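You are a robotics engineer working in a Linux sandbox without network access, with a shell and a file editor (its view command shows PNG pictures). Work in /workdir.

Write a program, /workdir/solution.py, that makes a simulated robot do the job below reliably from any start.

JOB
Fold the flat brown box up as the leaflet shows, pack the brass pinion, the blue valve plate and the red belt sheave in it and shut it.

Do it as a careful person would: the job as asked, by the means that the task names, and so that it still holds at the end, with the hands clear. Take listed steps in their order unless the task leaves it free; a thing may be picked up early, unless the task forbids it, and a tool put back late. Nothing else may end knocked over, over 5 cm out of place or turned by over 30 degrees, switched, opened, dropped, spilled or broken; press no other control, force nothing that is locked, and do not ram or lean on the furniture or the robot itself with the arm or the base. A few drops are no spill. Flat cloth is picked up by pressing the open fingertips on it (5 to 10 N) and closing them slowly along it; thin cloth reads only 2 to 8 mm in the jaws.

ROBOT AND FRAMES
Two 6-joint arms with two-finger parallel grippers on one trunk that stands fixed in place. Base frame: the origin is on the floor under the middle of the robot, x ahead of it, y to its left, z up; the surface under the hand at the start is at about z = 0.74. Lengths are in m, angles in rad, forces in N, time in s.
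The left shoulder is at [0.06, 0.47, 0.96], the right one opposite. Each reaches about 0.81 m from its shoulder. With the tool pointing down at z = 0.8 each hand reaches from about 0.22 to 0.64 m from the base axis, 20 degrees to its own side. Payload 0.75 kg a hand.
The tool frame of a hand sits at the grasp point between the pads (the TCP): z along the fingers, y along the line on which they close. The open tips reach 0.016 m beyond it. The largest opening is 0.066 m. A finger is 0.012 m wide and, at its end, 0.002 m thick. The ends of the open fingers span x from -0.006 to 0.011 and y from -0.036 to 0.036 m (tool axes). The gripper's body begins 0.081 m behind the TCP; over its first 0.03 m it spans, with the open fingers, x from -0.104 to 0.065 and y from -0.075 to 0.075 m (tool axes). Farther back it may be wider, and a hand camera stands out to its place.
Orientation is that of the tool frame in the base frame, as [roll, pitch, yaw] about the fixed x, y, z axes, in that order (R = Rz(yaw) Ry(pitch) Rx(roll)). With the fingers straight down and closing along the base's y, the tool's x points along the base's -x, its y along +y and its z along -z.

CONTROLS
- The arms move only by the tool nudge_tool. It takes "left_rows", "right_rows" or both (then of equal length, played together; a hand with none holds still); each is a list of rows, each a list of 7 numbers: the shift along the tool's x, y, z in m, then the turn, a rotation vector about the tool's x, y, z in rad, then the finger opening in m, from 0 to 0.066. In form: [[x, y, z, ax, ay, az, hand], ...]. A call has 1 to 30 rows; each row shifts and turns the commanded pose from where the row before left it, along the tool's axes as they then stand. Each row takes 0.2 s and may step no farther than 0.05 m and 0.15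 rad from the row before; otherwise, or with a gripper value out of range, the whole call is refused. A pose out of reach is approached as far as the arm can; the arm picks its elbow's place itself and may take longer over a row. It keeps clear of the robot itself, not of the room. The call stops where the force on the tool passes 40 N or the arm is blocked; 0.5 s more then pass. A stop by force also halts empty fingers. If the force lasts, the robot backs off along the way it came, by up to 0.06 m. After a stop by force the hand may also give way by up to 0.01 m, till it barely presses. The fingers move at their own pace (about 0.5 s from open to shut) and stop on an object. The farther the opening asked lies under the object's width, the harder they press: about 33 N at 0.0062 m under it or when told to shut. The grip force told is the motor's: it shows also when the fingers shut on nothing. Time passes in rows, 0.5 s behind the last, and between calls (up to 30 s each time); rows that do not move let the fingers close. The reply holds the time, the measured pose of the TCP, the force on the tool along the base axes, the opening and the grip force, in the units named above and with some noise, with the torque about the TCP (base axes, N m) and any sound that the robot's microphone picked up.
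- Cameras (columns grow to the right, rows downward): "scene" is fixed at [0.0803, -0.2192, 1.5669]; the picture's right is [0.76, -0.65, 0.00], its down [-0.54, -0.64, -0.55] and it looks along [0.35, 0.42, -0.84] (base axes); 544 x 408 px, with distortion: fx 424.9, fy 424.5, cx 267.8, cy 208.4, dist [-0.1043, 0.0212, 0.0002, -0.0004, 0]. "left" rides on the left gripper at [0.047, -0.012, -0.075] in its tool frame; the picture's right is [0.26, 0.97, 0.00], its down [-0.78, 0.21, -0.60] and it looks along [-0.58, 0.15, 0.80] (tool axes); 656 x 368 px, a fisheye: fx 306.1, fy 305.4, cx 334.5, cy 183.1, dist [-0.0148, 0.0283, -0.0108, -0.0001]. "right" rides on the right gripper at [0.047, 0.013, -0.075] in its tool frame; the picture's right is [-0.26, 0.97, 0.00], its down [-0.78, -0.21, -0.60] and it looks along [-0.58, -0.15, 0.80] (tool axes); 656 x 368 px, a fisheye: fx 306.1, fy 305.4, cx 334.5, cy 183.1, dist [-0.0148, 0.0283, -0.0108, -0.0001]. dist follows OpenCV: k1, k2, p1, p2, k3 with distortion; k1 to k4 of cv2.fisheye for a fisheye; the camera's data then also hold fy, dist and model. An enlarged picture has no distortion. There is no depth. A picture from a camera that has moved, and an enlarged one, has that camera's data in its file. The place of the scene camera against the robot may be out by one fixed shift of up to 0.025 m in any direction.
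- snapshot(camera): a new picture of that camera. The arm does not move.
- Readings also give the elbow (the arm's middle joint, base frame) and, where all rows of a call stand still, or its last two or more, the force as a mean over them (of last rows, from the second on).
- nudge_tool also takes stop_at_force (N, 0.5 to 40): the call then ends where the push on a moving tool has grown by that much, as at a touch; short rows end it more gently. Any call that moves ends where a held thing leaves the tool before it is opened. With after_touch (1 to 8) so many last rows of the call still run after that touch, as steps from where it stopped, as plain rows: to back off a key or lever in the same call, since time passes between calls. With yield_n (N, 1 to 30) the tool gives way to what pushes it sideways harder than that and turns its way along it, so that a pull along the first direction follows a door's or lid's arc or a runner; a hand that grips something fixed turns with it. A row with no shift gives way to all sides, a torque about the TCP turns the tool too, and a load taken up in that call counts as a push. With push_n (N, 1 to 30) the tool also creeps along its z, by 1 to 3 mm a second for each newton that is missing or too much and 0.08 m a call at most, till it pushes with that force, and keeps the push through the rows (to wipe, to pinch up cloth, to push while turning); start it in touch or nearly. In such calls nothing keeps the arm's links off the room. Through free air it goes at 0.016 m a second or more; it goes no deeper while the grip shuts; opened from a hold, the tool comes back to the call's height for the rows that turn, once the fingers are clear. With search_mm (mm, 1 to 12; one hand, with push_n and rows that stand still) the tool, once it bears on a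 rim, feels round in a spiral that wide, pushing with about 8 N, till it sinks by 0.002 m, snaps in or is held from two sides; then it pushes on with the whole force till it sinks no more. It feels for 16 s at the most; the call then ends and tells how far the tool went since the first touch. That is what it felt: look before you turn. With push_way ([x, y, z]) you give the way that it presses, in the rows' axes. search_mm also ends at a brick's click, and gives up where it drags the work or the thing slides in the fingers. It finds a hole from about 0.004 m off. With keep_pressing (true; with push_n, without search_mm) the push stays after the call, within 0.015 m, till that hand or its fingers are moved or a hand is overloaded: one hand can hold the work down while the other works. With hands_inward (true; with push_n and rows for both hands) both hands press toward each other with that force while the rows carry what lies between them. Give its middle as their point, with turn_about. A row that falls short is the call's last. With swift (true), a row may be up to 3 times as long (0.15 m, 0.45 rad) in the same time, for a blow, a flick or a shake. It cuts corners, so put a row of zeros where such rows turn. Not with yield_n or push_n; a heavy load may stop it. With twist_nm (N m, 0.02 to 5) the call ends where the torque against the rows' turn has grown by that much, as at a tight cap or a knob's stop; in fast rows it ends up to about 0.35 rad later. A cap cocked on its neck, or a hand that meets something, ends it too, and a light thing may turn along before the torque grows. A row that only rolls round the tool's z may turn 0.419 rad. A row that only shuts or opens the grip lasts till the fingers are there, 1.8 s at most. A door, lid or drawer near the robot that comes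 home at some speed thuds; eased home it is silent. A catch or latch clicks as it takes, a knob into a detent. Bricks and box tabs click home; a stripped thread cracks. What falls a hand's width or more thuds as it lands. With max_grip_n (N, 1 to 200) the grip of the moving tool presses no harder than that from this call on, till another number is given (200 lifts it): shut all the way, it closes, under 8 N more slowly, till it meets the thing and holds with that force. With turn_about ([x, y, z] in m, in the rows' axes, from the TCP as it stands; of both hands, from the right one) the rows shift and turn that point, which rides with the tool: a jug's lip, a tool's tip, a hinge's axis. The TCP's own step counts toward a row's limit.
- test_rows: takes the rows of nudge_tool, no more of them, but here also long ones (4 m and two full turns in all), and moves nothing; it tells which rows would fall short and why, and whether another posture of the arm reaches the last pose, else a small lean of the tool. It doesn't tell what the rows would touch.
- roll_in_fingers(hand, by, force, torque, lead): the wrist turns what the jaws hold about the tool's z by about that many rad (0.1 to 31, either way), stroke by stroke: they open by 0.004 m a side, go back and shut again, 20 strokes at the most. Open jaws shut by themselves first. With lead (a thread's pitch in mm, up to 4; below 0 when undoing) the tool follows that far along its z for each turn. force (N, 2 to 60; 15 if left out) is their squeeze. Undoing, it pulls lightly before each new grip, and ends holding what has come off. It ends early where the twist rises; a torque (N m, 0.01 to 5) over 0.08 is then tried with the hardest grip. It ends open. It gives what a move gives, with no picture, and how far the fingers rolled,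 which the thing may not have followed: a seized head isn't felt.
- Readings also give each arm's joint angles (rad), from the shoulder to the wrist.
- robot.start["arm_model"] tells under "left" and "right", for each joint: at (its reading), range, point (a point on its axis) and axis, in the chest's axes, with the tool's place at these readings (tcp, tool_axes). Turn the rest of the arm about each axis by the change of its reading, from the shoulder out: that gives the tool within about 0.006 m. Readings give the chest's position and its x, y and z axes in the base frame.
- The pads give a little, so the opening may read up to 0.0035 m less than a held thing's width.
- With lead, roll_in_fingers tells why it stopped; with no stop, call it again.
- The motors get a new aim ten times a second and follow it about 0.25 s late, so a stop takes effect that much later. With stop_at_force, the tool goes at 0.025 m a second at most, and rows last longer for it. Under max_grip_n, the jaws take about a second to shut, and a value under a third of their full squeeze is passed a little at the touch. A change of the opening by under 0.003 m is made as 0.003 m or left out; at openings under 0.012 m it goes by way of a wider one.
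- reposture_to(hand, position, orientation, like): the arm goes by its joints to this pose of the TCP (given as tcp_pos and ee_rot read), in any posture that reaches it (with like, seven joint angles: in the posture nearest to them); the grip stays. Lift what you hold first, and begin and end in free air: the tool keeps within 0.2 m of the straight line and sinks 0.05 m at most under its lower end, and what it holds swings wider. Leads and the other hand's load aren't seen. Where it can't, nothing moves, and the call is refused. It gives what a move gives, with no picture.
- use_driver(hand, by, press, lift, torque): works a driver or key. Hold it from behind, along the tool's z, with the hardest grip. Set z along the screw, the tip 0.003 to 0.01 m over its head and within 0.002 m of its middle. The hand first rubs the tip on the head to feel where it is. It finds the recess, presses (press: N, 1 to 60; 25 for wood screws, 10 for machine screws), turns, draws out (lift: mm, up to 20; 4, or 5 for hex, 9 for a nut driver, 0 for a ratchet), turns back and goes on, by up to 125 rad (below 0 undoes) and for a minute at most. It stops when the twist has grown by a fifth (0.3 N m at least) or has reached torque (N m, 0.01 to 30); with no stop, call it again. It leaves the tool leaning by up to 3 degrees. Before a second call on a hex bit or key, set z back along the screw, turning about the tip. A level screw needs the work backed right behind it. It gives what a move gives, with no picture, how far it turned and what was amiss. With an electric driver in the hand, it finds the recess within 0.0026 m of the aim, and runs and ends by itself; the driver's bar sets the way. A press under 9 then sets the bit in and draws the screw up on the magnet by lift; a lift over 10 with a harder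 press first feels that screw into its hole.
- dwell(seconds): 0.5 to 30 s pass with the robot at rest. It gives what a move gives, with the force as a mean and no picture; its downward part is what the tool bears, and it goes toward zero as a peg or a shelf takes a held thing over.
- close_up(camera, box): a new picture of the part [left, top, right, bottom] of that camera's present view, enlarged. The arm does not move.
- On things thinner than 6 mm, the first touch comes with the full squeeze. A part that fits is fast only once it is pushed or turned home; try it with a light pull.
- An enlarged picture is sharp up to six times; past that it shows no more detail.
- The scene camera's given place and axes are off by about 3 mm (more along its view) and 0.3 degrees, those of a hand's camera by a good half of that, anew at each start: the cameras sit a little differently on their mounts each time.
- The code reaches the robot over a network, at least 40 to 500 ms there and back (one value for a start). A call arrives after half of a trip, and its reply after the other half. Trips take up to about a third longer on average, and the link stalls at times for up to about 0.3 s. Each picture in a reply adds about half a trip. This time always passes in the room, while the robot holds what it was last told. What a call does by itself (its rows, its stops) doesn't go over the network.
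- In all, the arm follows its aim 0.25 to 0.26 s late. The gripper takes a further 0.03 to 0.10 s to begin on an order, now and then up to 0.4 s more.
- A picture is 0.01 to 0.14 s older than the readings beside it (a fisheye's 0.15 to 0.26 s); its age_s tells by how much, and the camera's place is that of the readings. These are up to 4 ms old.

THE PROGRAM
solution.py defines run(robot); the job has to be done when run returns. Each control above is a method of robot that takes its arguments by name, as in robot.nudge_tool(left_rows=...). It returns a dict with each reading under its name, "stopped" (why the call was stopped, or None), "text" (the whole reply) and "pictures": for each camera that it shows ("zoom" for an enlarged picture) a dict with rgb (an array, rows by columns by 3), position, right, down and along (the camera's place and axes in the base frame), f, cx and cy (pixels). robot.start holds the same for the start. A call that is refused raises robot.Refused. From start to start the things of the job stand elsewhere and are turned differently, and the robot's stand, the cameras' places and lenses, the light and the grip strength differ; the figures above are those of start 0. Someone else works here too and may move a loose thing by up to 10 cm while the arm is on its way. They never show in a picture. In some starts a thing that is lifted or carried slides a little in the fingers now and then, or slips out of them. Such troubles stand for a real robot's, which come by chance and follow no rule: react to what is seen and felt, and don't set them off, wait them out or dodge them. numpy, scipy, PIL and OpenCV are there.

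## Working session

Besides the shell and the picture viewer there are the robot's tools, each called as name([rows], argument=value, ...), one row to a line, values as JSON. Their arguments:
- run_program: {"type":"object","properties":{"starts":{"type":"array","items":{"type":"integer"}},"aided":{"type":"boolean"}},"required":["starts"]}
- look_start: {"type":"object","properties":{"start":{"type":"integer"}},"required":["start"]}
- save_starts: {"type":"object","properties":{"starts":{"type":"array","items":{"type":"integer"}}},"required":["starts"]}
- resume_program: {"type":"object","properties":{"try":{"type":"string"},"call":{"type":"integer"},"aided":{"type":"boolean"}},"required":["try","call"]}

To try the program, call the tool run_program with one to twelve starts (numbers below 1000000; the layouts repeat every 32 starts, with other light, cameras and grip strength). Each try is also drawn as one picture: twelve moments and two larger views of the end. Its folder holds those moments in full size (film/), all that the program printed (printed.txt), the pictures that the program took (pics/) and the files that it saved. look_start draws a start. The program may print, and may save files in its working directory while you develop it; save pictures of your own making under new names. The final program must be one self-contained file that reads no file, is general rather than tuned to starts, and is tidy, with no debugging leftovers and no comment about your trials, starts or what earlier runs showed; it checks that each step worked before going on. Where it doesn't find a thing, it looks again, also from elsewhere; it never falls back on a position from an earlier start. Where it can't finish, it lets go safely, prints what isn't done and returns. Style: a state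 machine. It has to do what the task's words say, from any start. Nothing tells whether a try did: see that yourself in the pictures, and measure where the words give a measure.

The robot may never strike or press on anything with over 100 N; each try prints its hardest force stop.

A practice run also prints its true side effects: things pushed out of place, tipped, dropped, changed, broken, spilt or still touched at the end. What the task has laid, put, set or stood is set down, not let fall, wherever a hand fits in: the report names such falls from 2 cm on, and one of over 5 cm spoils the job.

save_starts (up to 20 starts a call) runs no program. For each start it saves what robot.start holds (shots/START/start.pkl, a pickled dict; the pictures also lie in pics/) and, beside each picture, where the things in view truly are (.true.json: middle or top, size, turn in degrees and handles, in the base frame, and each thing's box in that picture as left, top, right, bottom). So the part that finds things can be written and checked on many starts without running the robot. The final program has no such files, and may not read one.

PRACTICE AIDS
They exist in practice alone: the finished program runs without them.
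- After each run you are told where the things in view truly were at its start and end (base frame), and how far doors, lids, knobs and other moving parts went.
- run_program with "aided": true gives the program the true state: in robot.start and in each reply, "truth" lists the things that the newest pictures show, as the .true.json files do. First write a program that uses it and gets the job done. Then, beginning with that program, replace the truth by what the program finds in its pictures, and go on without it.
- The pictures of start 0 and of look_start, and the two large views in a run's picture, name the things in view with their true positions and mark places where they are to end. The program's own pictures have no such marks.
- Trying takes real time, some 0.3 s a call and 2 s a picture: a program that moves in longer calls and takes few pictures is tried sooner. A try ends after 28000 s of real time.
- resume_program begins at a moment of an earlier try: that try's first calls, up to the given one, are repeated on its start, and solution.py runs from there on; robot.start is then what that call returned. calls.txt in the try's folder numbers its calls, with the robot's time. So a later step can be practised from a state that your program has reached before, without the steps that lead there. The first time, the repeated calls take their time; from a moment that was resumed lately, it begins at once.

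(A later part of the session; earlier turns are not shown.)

```bash
cd /workdir && wc -l dev/*.py && cat dev/10_math.py dev/20_box.py dev/30_arm.py
```

```text
   60 dev/10_math.py
  131 dev/20_box.py
  215 dev/30_arm.py
  275 dev/40_sight.py
   65 dev/45_parts.py
  451 dev/50_job.py
  173 dev/60_pack.py
  178 dev/70_lid.py
   82 dev/80_job.py
   18 dev/dbg.py
   31 dev/dry.py
   38 dev/geo.py
   89 dev/harness.py
    8 dev/load.py
   11 dev/mont.py
 1825 total
"""Folds the flat mailer box, packs three parts in it and shuts it."""
import re
from collections import Counter, namedtuple
from contextlib import suppress
from enum import Enum
from functools import partial

import cv2
import numpy as np
from scipy.ndimage import map_coordinates
from scipy.spatial.transform import Rotation

TABLE = 0.74
UP = np.array([0.0, 0.0, 1.0])


class Trouble(Exception):
    """A step did not work out."""


def unit(v):
    v = np.asarray(v, float)
    return v / np.linalg.norm(v, axis=-1, keepdims=True)


def rotation(vector):
    return Rotation.from_rotvec(vector).as_matrix()


def rotvec(matrix):
    return Rotation.from_matrix(matrix).as_rotvec()


def rz(a):
    c, s = np.cos(a), np.sin(a)
    return np.array([[c, -s, 0], [s, c, 0], [0, 0, 1.0]])


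def ry(a):
    c, s = np.cos(a), np.sin(a)
    return np.array([[c, 0, s], [0, 1.0, 0], [-s, 0, c]])


def sin(degrees):
    return np.sin(np.radians(degrees))


def cos(degrees):
    return np.cos(np.radians(degrees))


def wrap(a):
    return (a + np.pi) % (2 * np.pi) - np.pi


def tool_axes(along, closing):
    """Tool orientation with the fingers along one direction, closing as nearly as may be along the other."""
    z = unit(along)
    y = unit(closing - z * np.dot(closing, z))
    return np.stack([np.cross(y, z), y, z], 1)


# The blank: outlines in mm in the frame of its base (u across, v toward the lid, w up)

HALF = 0.0015
SIDE = [(91.5, -75), (136.5, -75), (136.5, 75), (91.5, 75)]
FRONT_EAR = [(94, -73.5), (94, -133), (125, -133), (135, -113), (135, -73.5)]
BACK_EAR = [(94, 73.5), (135, 73.5), (135, 105), (125, 125.5), (94, 125.5)]
WING = [(86, 127.5), (92, 129), (98, 132), (107, 140.5), (116, 152.5), (124.5, 168), (124.5, 244), (86, 258)]


def mirrored(outline):
    return [(-u, v) for u, v in outline[::-1]]


def symmetric(half):
    return half + mirrored(half)


# name: parent, a point on the crease, the axis about which it folds up, outline
PANELS = {
    "base": (None, (0, 0), (0, 0), symmetric([(91.5, -76.5), (91.5, 76.5)])),
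    "far side": ("base", (91.5, 0), (0, -1), SIDE),
    "near side": ("base", (-91.5, 0), (0, 1), mirrored(SIDE)),
    "far front ear": ("far side", (0, -73.5), (-1, 0), FRONT_EAR),
    "near front ear": ("near side", (0, -73.5), (-1, 0), mirrored(FRONT_EAR)),
    "far back ear": ("far side", (0, 73.5), (1, 0), BACK_EAR),
    "near back ear": ("near side", (0, 73.5), (1, 0), mirrored(BACK_EAR)),
    "front wall": ("base", (0, -76.5), (-1, 0), symmetric([(93, -123), (93, -83), (91.5, -76.5)])),
    "wall top": ("front wall", (0, -121.5), (-1, 0), symmetric([(88.5, -128.2), (88.5, -121.5)])),
    "inner wall": ("wall top", (0, -128.2), (-1, 0),
                   symmetric([(33, -172.5), (34, -176), (66, -176), (67, -172.5), (85.5, -172.5), (88.5, -128.2)])),
    "back wall": ("base", (0, 76.5), (1, 0), symmetric([(91.5, 76.5), (91.5, 123)])),
    "lid": ("back wall", (0, 121.5), (1, 0), symmetric([(88, 121.5), (88, 266.5)])),
    "far wing": ("lid", (86, 0), (0, -1), WING),
    "near wing": ("lid", (-86, 0), (0, 1), mirrored(WING)),
    "flap": ("lid", (0, 265), (1, 0), symmetric([(83, 265), (71, 302)])),
}
NAMES = list(PANELS)
CREASES = NAMES[1:]


def carried_by(name):
    """The creases between a panel and the base."""
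    return [] if name == "base" else [name] + carried_by(PANELS[name][0])


def outline_samples(spacing=3.0):
    rows = []
    for index, name in enumerate(NAMES):
        corners = np.array(PANELS[name][3], float)
        for a, b in zip(corners, np.roll(corners, -1, 0)):
            length = np.linalg.norm(b - a)
            t = (b - a) / length
            rows += [(index, *(a + t * s), t[1], -t[0]) for s in np.arange(2, length - 1.9, spacing)]
    rows = np.array(rows)
    flat = np.zeros(len(rows))
    return rows[:, 0].astype(int), np.c_[rows[:, 1:3] / 1000, flat], np.c_[rows[:, 3:], flat]


def panel_raster(name):
    """The panel drawn at two pixels a mm, with the middle of the base at row 400 and column 300."""
    image = np.zeros((1040, 600), np.uint8)
    cv2.fillPoly(image, [np.int32((np.array(PANELS[name][3]) * 2 + (300, 400)) * 16)], 1, shift=4)
    return image.astype(bool)


EDGE_PANEL, EDGE_POINT, EDGE_NORMAL = outline_samples()
RASTERS = [panel_raster(name) for name in NAMES]
CARRIES = np.array([[crease in carried_by(name) for crease in CREASES] for name in NAMES])


class Box:
    """Where the box is and how far each crease is folded (degrees)."""

    def __init__(self, x=0.0, y=0.0, yaw=0.0):
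        self.origin = np.array([x, y, TABLE + HALF])
        self.axes = rz(yaw)
        self.angle = dict.fromkeys(CREASES, 0.0)

    @property
    def yaw(self):
        return np.arctan2(self.axes[1, 0], self.axes[0, 0])

    @property
    def footprint(self):
        corners = [self.on(name, *corner)[:2] for name in NAMES for corner in PANELS[name][3]]
        return cv2.convexHull(np.float32(corners))[:, 0]

    def copy(self, angles=()):
        other = Box()
        other.origin, other.axes, other.angle = self.origin.copy(), self.axes.copy(), {**self.angle, **dict(angles)}
        return other

    def frame(self, name):
        """Rotation and shift that take a panel from the flat blank to its place."""
        if name == "base":
            return self.axes, self.origin
        parent, pivot, axis, _ = PANELS[name]
        axes, shift = self.frame(parent)
        pivot = np.array([*pivot, 0]) / 1000
        turned = axes @ rotation(np.array([*axis, 0]) * np.radians(self.angle[name]))
        return turned, shift + (axes - turned) @ pivot

    def at(self, u, v, w):
        """The place at u and v from the middle of the base and w over its underside, in mm."""
        return self.origin + self.axes @ (np.array([u, v, w]) / 1000 - HALF * UP)

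    def local(self, point):
        return (self.axes.T @ (point - self.origin) + HALF * UP) * 1000

    def way(self, u, v, w):
        return self.axes @ np.array([u, v, w], float)

    def on(self, name, u, v, w=0.0):
        """The place of a point of the blank, w mm off the panel's middle toward its inner face."""
        axes, shift = self.frame(name)
        return shift + axes @ np.array([u, v, w]) / 1000

    def cast(self, eye, rays):
        """For each ray from the eye: the nearest panel that it hits (or -1) and how far along the ray."""
        hit, depth = np.full(len(rays), -1), np.full(len(rays), np.inf)
        for index, name in enumerate(NAMES):
            axes, shift = self.frame(name)
            start, way = axes.T @ (eye - shift), rays @ axes
            for height in (-HALF, 0, HALF):
                far = (height - start[2]) / (way[:, 2] + 1e-12)
                cell = np.rint(np.clip((start[:2] + way[:, :2] * far[:, None]) * 2000 + (300, 400), 0, (599, 1039)))
                met = RASTERS[index][cell[:, 1].astype(int), cell[:, 0].astype(int)] & (far > 0) & (far < depth)
                hit[met], depth[met] = index, far[met]
        return hit, depth


# The arms. A pose is that of the point where the shut fingertips meet.

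UPPER_ARM, BEND, FOREARM, HAND = 0.30586, 0.1961, 0.300, 0.1997
TIP = np.array([0.0025, 0.0, 0.016])
OPEN = 0.066
LOWEST = np.array([-3.0, -1.75, 0.40, -3.0, -1.78, -3.0])
HIGHEST = np.array([3.0, 1.20, 3.00, 3.0, 2.14, 3.0])
STIFFNESS = np.array([73.0, 280.0, 215.0, 58.0, 85.0, 25.0])
FRICTION = np.array([4.7, 12.5, 8.0, 2.0, 1.5, 5.0]) / 1000
SAG = np.array([0.0, -8.0, 3.0, 0.0, -2.5, 0.0]) / 1000

Step = namedtuple("Step", "q opening force")


class OutOfReach(Trouble):
    pass


class Arm:
    """One arm: its kinematics, what is known of its errors, and the steps that it is to take next."""

    def __init__(self, name, reply):
        self.name = name
        self.side = 1 if name == "left" else -1
        self.shoulder = np.array([0.06, 0.47 * self.side, reply["chest position"][2]])
        self.signs = np.array([-1, 1, 1, -1, 1, -1.0]) if name == "left" else np.ones(6)
        self.offset, self.shift, self.bias = np.zeros(6), np.zeros(3), SAG.copy()
        self.read(reply)
        self.anchor(self.opening)

    def chain(self, q):
        """Fingertip pose and Jacobian of a faultless arm."""
        waist = rz(q[0])
        elbow = self.shoulder + waist @ ry(q[1] + BEND)[:, 2] * UPPER_ARM
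        forearm = waist @ ry(q[1] + q[2])
        wrist = elbow + forearm[:, 2] * FOREARM
        rolled = forearm @ rz(q[3])
        axes = rolled @ ry(q[4]) @ rz(q[5])
        tip = wrist + axes @ (TIP + HAND * UP)
        turns = np.array([UP, waist[:, 1], waist[:, 1], forearm[:, 2], rolled[:, 1], axes[:, 2]])
        points = np.array([self.shoulder, self.shoulder, elbow, wrist, wrist, wrist])
        return tip, axes, np.vstack([np.cross(turns, tip - points).T, turns.T])

    def place(self, q):
        """The true pose at these joint readings."""
        tip, axes, _ = self.chain(q + self.offset)
        return tip + self.shift, axes

    def solve(self, tip, axes, near):
        """The joint readings, nearest to those given, at which the true pose is this one."""
        d = tip - self.shift - axes @ (TIP + HAND * UP) - self.shoulder
        c = (d @ d - UPPER_ARM ** 2 - FOREARM ** 2) / (2 * UPPER_ARM * FOREARM)
        if abs(c) > 1:
            raise OutOfReach(f"the {self.name} arm does not reach {np.round(tip, 3)}")
        bend = np.arccos(c)
        q1 = np.arctan2(d[1], d[0])
        q2 = np.arctan2(np.hypot(d[0], d[1]), d[2]) - np.arctan2(FOREARM * np.sin(bend), UPPER_ARM + FOREARM * c) - BEND
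        m = (rz(q1) @ ry(q2 + bend + BEND)).T @ axes
        q4, q5, q6 = np.arctan2(m[1, 2], m[0, 2]), np.arccos(np.clip(m[2, 2], -1, 1)), np.arctan2(m[2, 1], -m[2, 0])
        both = wrap(np.array([[q1, q2, bend + BEND, q4, q5, q6],
                              [q1, q2, bend + BEND, q4 + np.pi, -q5, q6 + np.pi]]) - self.offset)
        q = min(both, key=lambda q: np.abs(q - near).sum())
        if (q < LOWEST).any() or (q > HIGHEST).any():
            raise OutOfReach(f"the {self.name} arm meets a joint limit at {np.round(tip, 3)}")
        return q

    def read(self, reply):
        """Blends the readings of the joints and of the tool into one set of joint angles."""
        joints = reply[self.name + "_joint angles"]
        q = np.array(joints[:2] + joints[3:]) * self.signs
        tip, axes, jacobian = self.chain(q)
        told = Rotation.from_euler("xyz", reply[self.name + "_ee_rot"]).as_matrix()
        miss = np.r_[reply[self.name + "_tcp_pos"] + axes @ TIP - tip, rotvec(told @ axes.T)]
        weight = 1 / np.array([0.0003] * 3 + [0.002] * 3)
        system = np.vstack([jacobian * weight[:, None], np.eye(6) / 0.0007])
        self.q = q + np.linalg.lstsq(system, np.r_[miss * weight, np.zeros(6)], rcond=None)[0]
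        self.opening = reply[self.name + "_gripper_width"]
        self.force = np.array(reply[self.name + "_contact_force"])

    def anchor(self, opening):
        """The robot's own aim now is the pose that it reads."""
        self.aim, self.way, self.steps = self.q.copy(), np.zeros(6), []
        self.done = Step(self.q.copy(), min(opening, OPEN), np.zeros(3))

    @property
    def last(self):
        return self.steps[-1] if self.steps else self.done

    @property
    def pose(self):
        return self.place(self.q)

    @property
    def target(self):
        return self.place(self.last.q)

    @property
    def miss(self):
        return self.pose[0] - self.place(self.done.q)[0]

    def line(self, tip=None, axes=None, opening=None, force=None, pace=0.02, rows=1):
        """Queues a straight move, pace m a row. The force is what the tool is to press with at its end."""
        first = self.last
        start, was = self.target
        tip, axes = start if tip is None else np.asarray(tip), was if axes is None else axes
        opening = first.opening if opening is None else opening
        force = first.force if force is None else np.asarray(force, float)
        turn = rotvec(was.T @ axes)
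        rows = max(rows, int(np.ceil(max(np.linalg.norm(tip - start), 0.25 * np.linalg.norm(turn)) / pace)))
        for share in np.arange(1, rows + 1) / rows:
            q = self.solve(start + (tip - start) * share, was @ rotation(turn * share), self.last.q)
            self.steps.append(Step(q, opening, first.force + (force - first.force) * share))

    def swing(self, tip, axes, opening=None):
        """Queues a move by the joints that eases to its end."""
        first = self.last
        q = self.solve(tip, axes, first.q * [1, 1, 1, 0.3, 0, 0.3] + [0, 0, 0, 0, 1, 0])
        probes = [self.chain(first.q + (q - first.q) * share) for share in np.linspace(0, 1, 9)]
        rows = 2 + int(8 * max(max(np.linalg.norm(b[0] - a[0]) / 0.042, np.linalg.norm(rotvec(a[1].T @ b[1])) / 0.13)
                               for a, b in zip(probes, probes[1:])))
        shares = np.cumsum(np.minimum(np.arange(rows, 0, -1) ** 2, 6))
        self.steps += [Step(first.q + (q - first.q) * share, first.opening if opening is None else opening, np.zeros(3))
                       for share in shares / shares[-1]]

    def wait(self, rows=1, opening=None):
        self.steps += [self.last if opening is None else self.last._replace(opening=opening)] * rows

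    def command(self, step):
        """The joint aims that bring the arm to a step against its friction, its sag and the load."""
        was, now = (s.q + self.chain(s.q)[2][:3].T @ s.force / STIFFNESS for s in (self.done, step))
        if step.force[2] < -15 and np.allclose(step.q, self.done.q, atol=1e-4):
            was = step.q
        self.way, self.done = np.clip(self.way + (now - was) / 0.001, -1, 1), step
        return now + self.bias + FRICTION * self.way

    def learn(self):
        """Takes note of how far from its aim a free arm has come to rest."""
        if not self.done.force.any() and self.target[0][2] > TABLE + 0.015 and np.linalg.norm(self.miss) < 0.012:
            self.bias = self.bias + 0.5 * (self.done.q - self.q)

    def row(self, aim, opening):
        (tip, axes, _), (new_tip, new_axes, _) = self.chain(self.aim), self.chain(aim)
        self.aim = aim
        shift = axes.T @ (new_tip - new_axes @ TIP - tip) + TIP
        return [*map(float, shift), *map(float, rotvec(axes.T @ new_axes)), float(np.clip(opening, 0, OPEN))]

    def parts(self, aim):
        """Into how many rows the way to this aim has to be cut."""
        (tip, axes, _), (new_tip, new_axes, _) = self.chain(self.aim), self.chain(aim)
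        return 1 + int(max(np.linalg.norm(new_tip - tip) / 0.045, np.linalg.norm(rotvec(axes.T @ new_axes)) / 0.14))


class Arms:
    """Plays the queued steps of both arms together."""

    def __init__(self, robot):
        self.robot, self.reply, self.clicks = robot, robot.start, 0
        self.left, self.right = self.both = Arm("left", robot.start), Arm("right", robot.start)

    def take(self, reply):
        self.reply = reply
        for arm in self.both:
            arm.read(reply)

    def level(self):
        """Lets the arm with fewer steps wait for the other."""
        longest = max(len(arm.steps) for arm in self.both)
        for arm in self.both:
            arm.wait(longest - len(arm.steps))

    def rows(self, plan):
        """One call's rows from the start of the plan, and for each row the entry of the plan that it leads to."""
        rows, entries = {arm.name + "_rows": [] for arm in self.both}, []
        for index, entry in enumerate(plan):
            parts = max(arm.parts(aim) for arm, (aim, _) in zip(self.both, entry))
            if len(entries) + parts > 30:
                break
            for left in range(parts, 0, -1):
                for arm, (aim, opening) in zip(self.both, entry):
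                    rows[arm.name + "_rows"].append(arm.row(arm.aim + (aim - arm.aim) / left, opening))
            entries += [index] * parts
        return rows, entries

    def play(self, carrying=False, **options):
        """Card that slips from between the fingers stops a call too; the move then goes on."""
        travelling = [arm for arm in self.both if np.abs(arm.last.q - arm.done.q).max() > 0.05 and not carrying]
        idle = [arm for arm in self.both if not arm.steps]
        self.level()
        plan = [[(arm.aim if arm in idle else arm.command(step), step.opening) for arm, step in zip(self.both, steps)]
                for steps in zip(self.left.steps, self.right.steps)]
        for arm in self.both:
            arm.steps = []
        slips = 0
        while plan:
            rows, entries = self.rows(plan)
            self.take(self.robot.nudge_tool(**rows, **options))
            text, stop = self.reply["text"], self.reply["stopped"] or ""
            self.clicks += str(self.reply.get("heard")).count("click")
            if not stop and "out of reach" not in text and "would meet" not in text:
                plan = plan[entries[-1] + 1:]
                continue
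            row = re.search(r"row (\d+)", stop)
            plan = plan[entries[min(int(row[1]), len(entries)) - 1 if row else -1]:]
            if carrying or slips > 10 or "held thing" not in stop:
                for arm, (_, opening) in zip(self.both, plan[0]):
                    arm.anchor(opening)
                raise Trouble(f"a move was cut short: {stop or text[-200:]}")
            self.halted(self.both, stop)  #dev
            slips += 1
            for arm in self.both:
                arm.aim = arm.q.copy()
        for arm in travelling:
            arm.learn()
```

```bash
cd /workdir && cat dev/50_job.py
```

```text
# The job

DOWN = np.diag([-1.0, 1.0, -1.0])
SAFE = TABLE + 0.08
KEPT = 0.645  # the share of a further bend that a crease keeps
SIDES = {1: "far", -1: "near"}
FRONT = ("front wall", "wall top", "inner wall")
EAR_LEANS = {("far", "back"): (0, -24, 180), ("near", "back"): (0, -20, 180),
             ("far", "front"): (4, 32, 0), ("near", "front"): (0, 22, 0)}


def finger_corners(axes, outward, opening, depth):
    """The corners of the finger on the outward side, from its tip up to that height over the tool's point."""
    side, corners = np.sign(axes[:, 1] @ outward), []
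    for a in (1, -1):
        for thickness, flare in ((0.0, 0.087), (0.0015, 0.42)):
            end, edge = axes @ [0.0055 * a, side * (opening / 2 + thickness), 0], axes @ [0.36 * a, side * flare, -1]
            corners += [end, end + edge * (depth - end[2]) / edge[2]]
    return np.array(corners)


class Hands:
    """Looking, travelling and the ways of handling card that all steps share."""

    def __init__(self, robot):
        self.robot, self.arms = robot, Arms(robot)
        self.left, self.right = self.arms.both
        self.tracker = Tracker(self.arms)
        self.scene = View(robot.start["pictures"]["scene"], "scene")
        self.parts = parts()

    @property
    def box(self):
        return self.tracker.box

    def view(self, arm=None):
        camera = arm.name if arm else "scene"
        view = View(self.robot.snapshot(camera=camera)["pictures"][camera], camera, arm)
        view.correct(self.tracker.mount[camera])
        return view

    def overview(self, middle, size):
        """An enlarged picture of the scene camera round a point."""
        whole = self.scene
        whole.correct(self.tracker.mount["scene"])
        limits = np.array(whole.rgb.shape[1::-1]) - 1
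        half = size * whole.picture["f"] / np.linalg.norm(middle - whole.eye) * np.array([4 / 3, 1])
        half = np.minimum(half, limits / 2)
        centre = np.clip(whole.project(middle), half, limits - half)
        frame = [int(x) for x in (*(centre - half), *(centre + half))]
        view = View(self.robot.close_up(camera="scene", box=frame)["pictures"]["zoom"], "scene")
        view.correct(self.tracker.mount["scene"])
        return view

    def look(self, mm=3.0, degrees=2.0, wide=False, folds=()):
        """Finds the box anew with all cameras, and the creases that may have moved within these bounds."""
        self.arms.play()
        tracker = self.tracker
        views = [self.overview(self.box.at(0, 50, 20), 0.22 + 0.1 * (mm > 20)), self.view(self.left), self.view(self.right)]
        self.misfit = tracker.misfit(views)  #dev
        if not wide and tracker.misfit(views) > 0.15:
            return self.look(50, 15, True, folds)
        for _ in range(2):
            before = self.box.origin.copy()
            tracker.loosen(mm, degrees)
            for crease, low, high in folds:
                angles = np.arange(low, high + 1, 3.0)
                scores = tracker.scan(views, [{crease: a} for a in angles]) - np.abs(angles - self.box.angle[crease])
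                tracker.expect(crease, angles[scores.argmax()], 6)
            self.fits = [tracker.update(view, wide) for view in views]
            if not folds or np.linalg.norm(self.box.origin - before) < 0.004:
                break
        return views

    def tool(self, toward_u, toward_v, closing):
        """Tool axes that lean by so many degrees from straight down; closing is a heading on the box."""
        along = self.box.way(np.tan(np.radians(toward_u)), np.tan(np.radians(toward_v)), -1)
        return tool_axes(along, self.box.way(cos(closing), sin(closing), 0))

    @staticmethod
    def upright(arm, point, roll):
        """Tool axes that lean away from the shoulder no more than it takes to reach the point."""
        heading = np.arctan2(*(point - arm.shoulder)[1::-1])
        for lean in np.arange(0, 50, 0.5):
            axes = rz(heading) @ ry(-np.radians(lean)) @ DOWN @ rz(np.radians(roll))
            if np.linalg.norm(point - (HAND + TIP[2]) * axes[:, 2] - arm.shoulder) < 0.555:
                break
        return axes

    @staticmethod
    def rise(arm, height=SAFE):
        if arm.last.force.any():
            arm.line(force=np.zeros(3), rows=2)
        tip = arm.target[0]
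        if tip[2] < height:
            arm.line([tip[0], tip[1], height], pace=0.025)

    def hover(self, arm, tip, axes, opening, height=SAFE):
        """Travels to a place over this one."""
        self.rise(arm, height)
        arm.swing(np.array([tip[0], tip[1], max(height, tip[2])]), axes, opening)

    @staticmethod
    def land(arm, tip, force):
        """Comes down until the lowest corner of the fingertips bears on the point's level."""
        tip = tip + UP * 0.0055 * abs(arm.target[1][2, 0])
        if arm.target[0][2] > tip[2] + 0.02:
            arm.line(tip + 0.02 * UP, pace=0.025)
        arm.line(tip, pace=0.007)
        arm.line(force=-force * UP, rows=2 + int(force / 10))

    def pin(self, arm, u, v, axes, force=25.0, w=3):
        """Holds the card down with the shut fingertips."""
        self.hover(arm, self.box.at(u, v, w), axes, 0.0)
        self.arms.level()
        self.land(arm, self.box.at(u, v, w - 1), force)

    def drag(self, goal, *arms):
        """Slides the box under the hands that pin it."""
        box = self.box
        spots = [box.local(arm.target[0]) for arm in arms]
        rows = 2 + int(max(np.linalg.norm(goal.at(*spot) - box.at(*spot)) for spot in spots) / 0.012)
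        for arm, spot in zip(arms, spots):
            arm.line(force=arm.last.force + 0.35 * abs(arm.last.force[2]) * unit(goal.at(*spot) - box.at(*spot) + 1e-9))
        turn = wrap(goal.yaw - box.yaw)
        for share in np.arange(1, rows + 1) / rows:
            between = Box(*(box.origin + (goal.origin - box.origin) * share)[:2], box.yaw + turn * share)
            for arm, spot in zip(arms, spots):
                tip = between.at(*spot)
                arm.line(tip, self.upright(arm, tip, -90 * arm.side) if len(arms) > 1 else None, pace=0.03)
        for arm in arms:
            arm.wait(1)
            arm.line(force=arm.last.force * UP)
        self.arms.play()
        box.axes = goal.axes
        box.origin = box.origin + np.mean([arm.pose[0] - box.at(*spot) for arm, spot in zip(arms, spots)], 0) * (1, 1, 0)

    def shift(self, arm, x, y):
        """Slides the box there under the one hand that pins it."""
        if np.linalg.norm(self.box.origin[:2] - (x, y)) > 0.012:
            self.drag(Box(x, y, self.box.yaw), arm)

    def line_up(self, x, y):
        """Slides and turns the box under both hands until it lies there, square to the robot."""
        goal = Box(x, y)
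        spots = (70, -150) if self.box.angle["front wall"] + self.box.angle["wall top"] < 10 else (190, -30)
        for _ in range(5):
            if np.linalg.norm(self.box.origin - goal.origin) < 0.01 and abs(self.box.yaw) < 0.05:
                return
            points = {arm: self.box.at(0, v, 2) for arm, v in zip(self.arms.both, spots)}
            arms = [arm for arm in points if np.linalg.norm(points[arm] - arm.shoulder) < 0.72]
            if not arms:
                break
            for arm in arms:
                self.hover(arm, points[arm], self.upright(arm, points[arm], -90 * arm.side), 0.0)
            self.arms.level()
            for arm in arms:
                self.land(arm, points[arm], 18)
            before = self.box.origin.copy()
            self.look()
            if np.linalg.norm(self.box.origin - before) < 0.02:
                self.drag(goal if len(arms) > 1 else Box(x, y, self.box.yaw), *arms)
            for arm in arms:
                self.rise(arm)
            self.look(20, 10, wide=True)
        raise Trouble("the box does not slide into place")

    def stand_by(self, *arms):
        """Takes hands off the work and to their own side."""
        for arm in arms:
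            with suppress(OutOfReach):
                self.rise(arm, TABLE + 0.12)
            point = np.array([0.38, 0.06 + 0.28 * arm.side, TABLE + 0.2])
            arm.swing(point, rz(-arm.side * 0.9) @ ry(-0.5) @ DOWN, OPEN)


class Flap:
    """A panel whose neighbour lies flat, and the finger that works on it from outside."""

    def __init__(self, box, name, along, width, axes, opening):
        _, pivot, axis, _ = PANELS[name]
        self.name, self.width, self.axes, self.opening = name, width / 1000, axes, opening
        self.crease = box.at(*(np.array(pivot) + along * np.abs(axis)), 1.5)
        self.out = box.way(axis[1] * -1, axis[0], 0)
        self.finger = axes[:, 1] * np.sign(axes[:, 1] @ self.out) * opening / 2

    def spoke(self, degrees):
        return self.out * cos(degrees) + UP * sin(degrees)

    def tip(self, degrees, radius, under=HALF):
        """Where the tool is when its outer finger is at the panel's outer face."""
        return self.crease + radius * self.spoke(degrees) - under * self.spoke(degrees + 90) - self.finger


class Card(Hands):
    """Raising and bending panels."""

    def raise_edge(self, arm, holder, flap, push, top):
        """Lifts a flat panel's edge by friction."""
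        start = flap.tip(0, flap.width + 0.006)
        self.land(arm, start, 4)
        drop = arm.target[0] - start
        self.arms.level()
        holder.line(force=holder.last.force + 0.5 * push * flap.out, rows=4)
        arm.line(flap.tip(0, flap.width) + drop, force=-push * flap.out - 5 * UP, rows=4)
        arm.wait(1)
        self.probe('pushed')  #dev
        arm.line(force=-push * flap.out, rows=2)
        for degrees in np.linspace(0, top, 2 + int(np.radians(top) * flap.width / 0.0025))[1:]:
            lift = min(1, degrees / 16) * 0.25 / flap.width * flap.spoke(degrees + 90)
            press = push * np.interp(degrees, (26, 38), (1, 0.8)) * flap.spoke(0.85 * degrees)
            arm.line(flap.tip(degrees, flap.width) + drop, force=lift - press)
        arm.wait(1)
        self.probe('lifted')  #dev

    def let_down(self, arm, holder, flap):
        """Draws the finger back from a raised edge."""
        self.arms.level()
        holder.line(force=holder.last.force * UP, rows=2)
        arm.line(force=np.zeros(3), rows=2)
        tip = arm.target[0]
        reach = (flap.tip(0, flap.width + 0.012) - tip) @ flap.out
        arm.line(tip + reach * flap.out + 0.008 * UP, pace=0.015)

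    def bend(self, arm, flap, peak, moment):
        """Gets behind a raised panel, bends it that far and waits for the crease to set."""
        now, radius = self.box.angle[flap.name], flap.width - 0.011
        drop = UP * 0.0055 * abs(flap.axes[2, 0])
        under = UP * np.clip(flap.width * sin(now), 0.003, 0.009)
        outside = flap.tip(now, flap.width) + drop - under + (0.010 + 0.01 * (now > 45)) * flap.out
        arm.line(outside + under + 0.02 * UP, flap.axes, flap.opening, pace=0.025)
        arm.line(outside, pace=0.012)
        arm.line(flap.tip(now, flap.width) + drop - under, force=-6 * flap.out * (now < 30), rows=3)
        for degrees in np.arange(now + 6, 61, 6):
            push = 0.7 * moment / flap.width * flap.spoke(degrees + 90) - 5 * cos(1.5 * degrees) * flap.spoke(degrees)
            arm.line(flap.tip(degrees, flap.width) + drop - under, force=push)
        self.probe('60')  #dev
        for degrees in np.linspace(max(now, 66), peak, int(peak / 6) - 9):
            push = np.interp(degrees, (66, 160), (0.6, 1)) * moment / radius * flap.spoke(degrees + 90)
            arm.line(flap.tip(degrees, radius) + drop * np.interp(degrees, (90, 130), (0, 1)), force=push)
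        for _ in range(4):
            arm.wait(2)
            self.arms.play()
            short = -arm.miss @ flap.spoke(peak + 90)
            self.probe(f'short {short*1000:.1f}')  #dev
            if short < 0.001:
                break
            arm.line(force=arm.last.force + min(3, 0.4 + 500 * short) * flap.spoke(peak + 90), rows=2)
        arm.wait(16)
        self.probe('peak')  #dev
        arm.line(force=np.zeros(3), rows=3)
        arm.line(arm.target[0] * (1, 1, 0) + (flap.crease[2] + flap.width + 0.012) * UP + 0.012 * flap.out, pace=0.008)
        self.rise(arm)

    def fold_up(self, name, width, lifting, bending, least, goal, moment):
        """The left hand folds a panel until it stays up. Lifting and bending tell where and how the hand does each."""
        arm, holder = self.left, self.right
        peak = (goal + 10) / KEPT

        def flap(along, lean, opening):
            return Flap(self.box, name, along, width, self.tool(*lean), opening)

        for _ in range(6):
            if self.box.angle[name] >= least:
                return
            if self.box.angle[name] < 7:
                arm.line(flap(*lifting).tip(0, width / 1000 + 0.009) + 0.02 * UP, flap(*lifting).axes, OPEN, pace=0.025)
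                self.raise_edge(arm, holder, flap(*lifting), 14, 35)
                self.let_down(arm, holder, flap(*lifting))
                self.tracker.expect(name, 16, 8)
                self.look(folds=[(name, 0, 60)])
                continue
            self.bend(arm, flap(*bending), peak, moment)
            self.tracker.expect(name, goal, 6)
            ears = [(ear, -60, 30) for ear in CREASES if PANELS[ear][0] == name]
            for ear, _, _ in ears:
                self.tracker.expect(ear, -20, 12)
            self.look(folds=[(name, 0, 120)] + ears)
            if self.box.angle[name] > goal - 25:
                peak = min(172, peak + (goal - self.box.angle[name]) / KEPT)
        raise Trouble(f"the {name} does not stay up")


class Folding(Card):
    """From the blank to the tray."""

    def fold_side(self, sign):
        lean = (-11 * sign, -22 if sign > 0 else -12, 180 + 10 * sign)
        if sign < 0:
            self.hover(self.left, self.box.at(0, 110, 0), self.tool(*lean), OPEN)
        self.pin(self.right, -40 if sign > 0 else 30, -20, self.tool(6, 32, 0))
        self.shift(self.right, 0.385 if sign > 0 else 0.425, 0.085)
        self.hover(self.left, self.box.at(112 * sign, 5, 0), self.tool(*lean), OPEN)
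        self.look(8, 3)
        self.fold_up(SIDES[sign] + " side", 45, (5, lean, OPEN), (50, lean, OPEN), 83, 88, 0.24)

    def fold_ear(self, arm, name, axes, peak):
        """Sweeps one fingertip round the corner with the ear before it; low at first, or the side would tip in."""
        side, (_, v), _, outline = PANELS[name]
        u, opening = PANELS[side][1][0], 0.036
        radius = (max(abs(corner[1] - v) for corner in outline) - 15) / 1000

        def place(degrees, clear=0.0):
            along = self.box.way(-np.sign(u) * sin(degrees), np.sign(v) * cos(degrees), 0)
            inward = self.box.way(-np.sign(u) * cos(degrees), -np.sign(v) * sin(degrees), 0)
            height = np.interp(degrees, (60, 110), (13, 26))
            corners = finger_corners(axes, self.box.way(u, 0, 0), opening, (42 - height) / 1000)
            tip = self.box.at(u, v, height) + (radius - corners[::2].mean(0) @ along) * along
            return tip - (max(corners @ inward) + HALF + clear) * inward, inward

        first = min(self.box.angle[name], 0) - 8
        self.hover(arm, place(first, 0.005)[0], axes, opening)
        arm.line(place(first, 0.005)[0], pace=0.015)
        for degrees in np.linspace(first, peak, 20):
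            tip, inward = place(degrees)
            arm.line(tip, force=np.interp(degrees, (first, first + 30, 150), (0, 1.5, 2.5)) * inward)
        arm.wait(12)
        self.arms.play()
        self.probe('ear')  #dev
        swept = np.linalg.norm(arm.miss) < 0.011
        for degrees in np.linspace(peak - 15, 70, 4):
            arm.line(place(degrees)[0], force=np.zeros(3))
        self.rise(arm)
        self.tracker.expect(name, 86, 8)
        self.tracker.expect(side, self.box.angle[side] - 4, 5)
        self.look(folds=[(name, -45, 120)])
        if not swept or self.box.angle[name] < 30:
            self.tracker.expect(name, min(self.box.angle[name], 0), 30)
            raise Trouble(f"the {name} did not turn in")
        self.tracker.expect(name, 86, 2)

    def fold_ears(self, end):
        arm, holder = (self.left, self.right) if end == "back" else (self.right, self.left)
        self.hover(arm, self.box.at(0, 130 * arm.side, 0), self.tool(*EAR_LEANS["near", end]), 0.036)
        if end == "back":
            self.pin(holder, 0, -35, self.tool(0, 32, 0), 22)
            self.shift(holder, 0.40, 0.08)
        else:
            self.pin(holder, 0, 35, self.tool(0, -30, 180), 22)
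            self.shift(holder, 0.385, 0.02)
        self.look(8, 3)
        for side in ("near", "far"):
            if self.box.angle[f"{side} {end} ear"] < 80:
                self.fold_ear(arm, f"{side} {end} ear", self.tool(*EAR_LEANS[side, end]), 155)

    def square_side(self, arm, sign):
        """Pushes a side upright until its ears stand on the base."""
        axes, out, opening = self.tool(*EAR_LEANS[SIDES[sign], "front"]), self.box.way(sign, 0, 0), 0.036
        finger = axes[:, 1] * np.sign(axes[:, 1] @ out) * opening / 2
        outside, against = (self.box.at(sign * u, -40, 38) - finger for u in (109, 93))
        self.hover(arm, outside, axes, opening)
        arm.line(outside, pace=0.015)
        arm.line(against, force=-3 * out, rows=4)
        arm.wait(3)
        self.probe('square')  #dev
        arm.line((outside + against) / 2, force=np.zeros(3), rows=2)
        self.rise(arm)
        self.tracker.expect(SIDES[sign] + " side", 89, 3)

    def front_spot(self, wall, top, inner, radius):
        """Where a point of the inner wall's outer face is at these angles: mm inside the wall's crease and over it."""
        folded = self.box.copy({"front wall": wall, "wall top": top, "inner wall": inner})
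        return folded.local(folded.on("inner wall", 0, -128.2 - radius, -1.5))[1:] + (76.5, -1.5)

    def kink_front(self, arm, holder):
        """Lifts the inner wall's edge and pushes it on, so that the wall top takes a set."""
        flap = Flap(self.box, "front wall", 0, 96, arm.target[1], OPEN)
        self.raise_edge(arm, holder, flap, 14, 12)
        for share in np.linspace(0, 1, 11)[1:]:
            a, b = self.front_spot(*np.array([4, 10, 8]) + share * np.array([8, 35, 5]), 44.3)
            push = np.interp(share, (0, 0.3, 1), (14, 10, 7)), np.interp(share, (0, 0.3, 1), (-0.5, 0.5, 0))
            arm.line(self.box.at(0, a - 76.5, b - 0.5) - flap.finger, force=self.box.way(0, *push))
        arm.wait(3)
        self.probe('kinked')  #dev
        self.let_down(arm, holder, flap)
        for crease, angle, spread in zip(FRONT, (2, 20, 2), (2, 8, 2)):
            self.tracker.expect(crease, angle, spread)

    def at_front(self, arm, a, b, elevation, gap, push, shut=False, **how):
        """Moves the front fingertip a mm inside the front wall's crease and b mm over it."""
        centre = self.box.at(0, a - 76.5 - gap / 2 * sin(elevation), b + 1.5 - gap / 2 * cos(elevation))
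        arm.line(centre, self.tool(0, 90 - elevation, 90), 0.0 if shut else gap / 1000, self.box.way(0, *push), **how)

    def roll_over(self, arm):
        """The front finger raises the wall and rolls it over the ears; the rear finger keeps it upright."""
        bent, go = self.box.angle["wall top"], partial(self.at_front, arm)
        a, b = self.front_spot(2, bent, 2, 44.3)
        go(a - 14, b + 15, 58, 0, (0, 0))
        go(a - 10, max(4, b - 16), 58, 0, (0, 0))
        go(a + 1, max(4, b - 16), 58, 0, (4, 0), rows=3)
        self.probe('under')  #dev
        for wall in np.r_[3:10:2, np.linspace(12, 88, 16)]:
            top, inner = np.interp(wall, (2, 12), (bent, bent + 14)), np.interp(wall, (2, 12), (2, 9))
            edge, spot = (self.front_spot(wall, top, inner, r) for r in (44.3, np.interp(wall, (50, 80), (29, 22))))
            inside = np.interp(wall + top + inner, (70, 100), (0, 1))
            spot = (1 - inside) * (edge + (1, -16)) + inside * spot
            tilt = max(70, wall + top + inner)
            go(*spot, 58, np.interp(wall, (45, 88), (0, 66)), 4.5 * np.array([sin(tilt), cos(tilt)]))
        self.probe('upright')  #dev
        for turn in np.linspace(bent + 23, 145, 16)[1:]:
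            top = min(92, turn - 12)
            spot = self.front_spot(90, top, turn - top, np.interp(turn, (105, 140), (22, 29)))
            elevation, rear = np.interp(turn, (80, 150), (58, 87)), np.interp(turn, (85, 100, 130), (-30, -12, -1.5))
            push = np.interp(turn, (35, 55, 120, 180), (6, 10, 10, 8)) * np.array([max(0, cos(turn)), -max(0.3, sin(turn))])
            go(*spot, elevation, min(66, (spot[0] - rear) / sin(elevation)), push)
        self.probe('rolled')  #dev

    def seat_tabs(self, arm):
        """Pinches the double wall and pushes its tabs into their slots. Tells whether it was thin enough."""
        self.at_front(arm, 22.5, 8, 88, 24, (0, -2), rows=4)
        self.at_front(arm, 8.5, 8, 86, 10, (0, 0), shut=True, rows=4)
        arm.wait(2)
        self.at_front(arm, 8.5, 8, 95, 10, (0, -22), shut=True, rows=5)
        self.arms.play()
        self.probe('seated')  #dev
        thin = 0.006 < arm.opening < 0.012
        arm.line(force=np.zeros(3), rows=2)
        arm.wait(4, 0.03)
        self.rise(arm)
        self.arms.play()
        return thin

    def fold_front(self):
        arm, holder, lean = self.right, self.left, (8, 16, 80)
        self.pin(holder, 0, 38, self.tool(0, -30, 180))
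        self.shift(holder, 0.385, 0.055)
        self.look(8, 3)
        for sign in SIDES:
            self.square_side(arm, sign)
        self.hover(arm, self.box.at(0, -150, 0), self.tool(*lean), OPEN)
        self.look()
        if self.box.angle["wall top"] < 12:
            self.kink_front(arm, holder)
            self.look(folds=[("wall top", 0, 70)])
        if self.box.angle["wall top"] < 12:
            raise Trouble("the front wall's edge did not come up")
        self.arms.clicks = 0
        self.roll_over(arm)
        thin = self.seat_tabs(arm)
        if thin and self.arms.clicks < 2:
            self.pin(arm, 0, -71, self.tool(0, 15, 0), 25, 48)
            self.rise(arm)
            self.arms.play()
        home = thin and self.arms.clicks
        for crease, angle in zip(FRONT, (90, 80, 100) if home else (52, 43, 60)):
            self.tracker.expect(crease, angle, 1 if home else 10)
        self.look()
        if not home:
            raise Trouble("the front wall's tabs did not click home")
```

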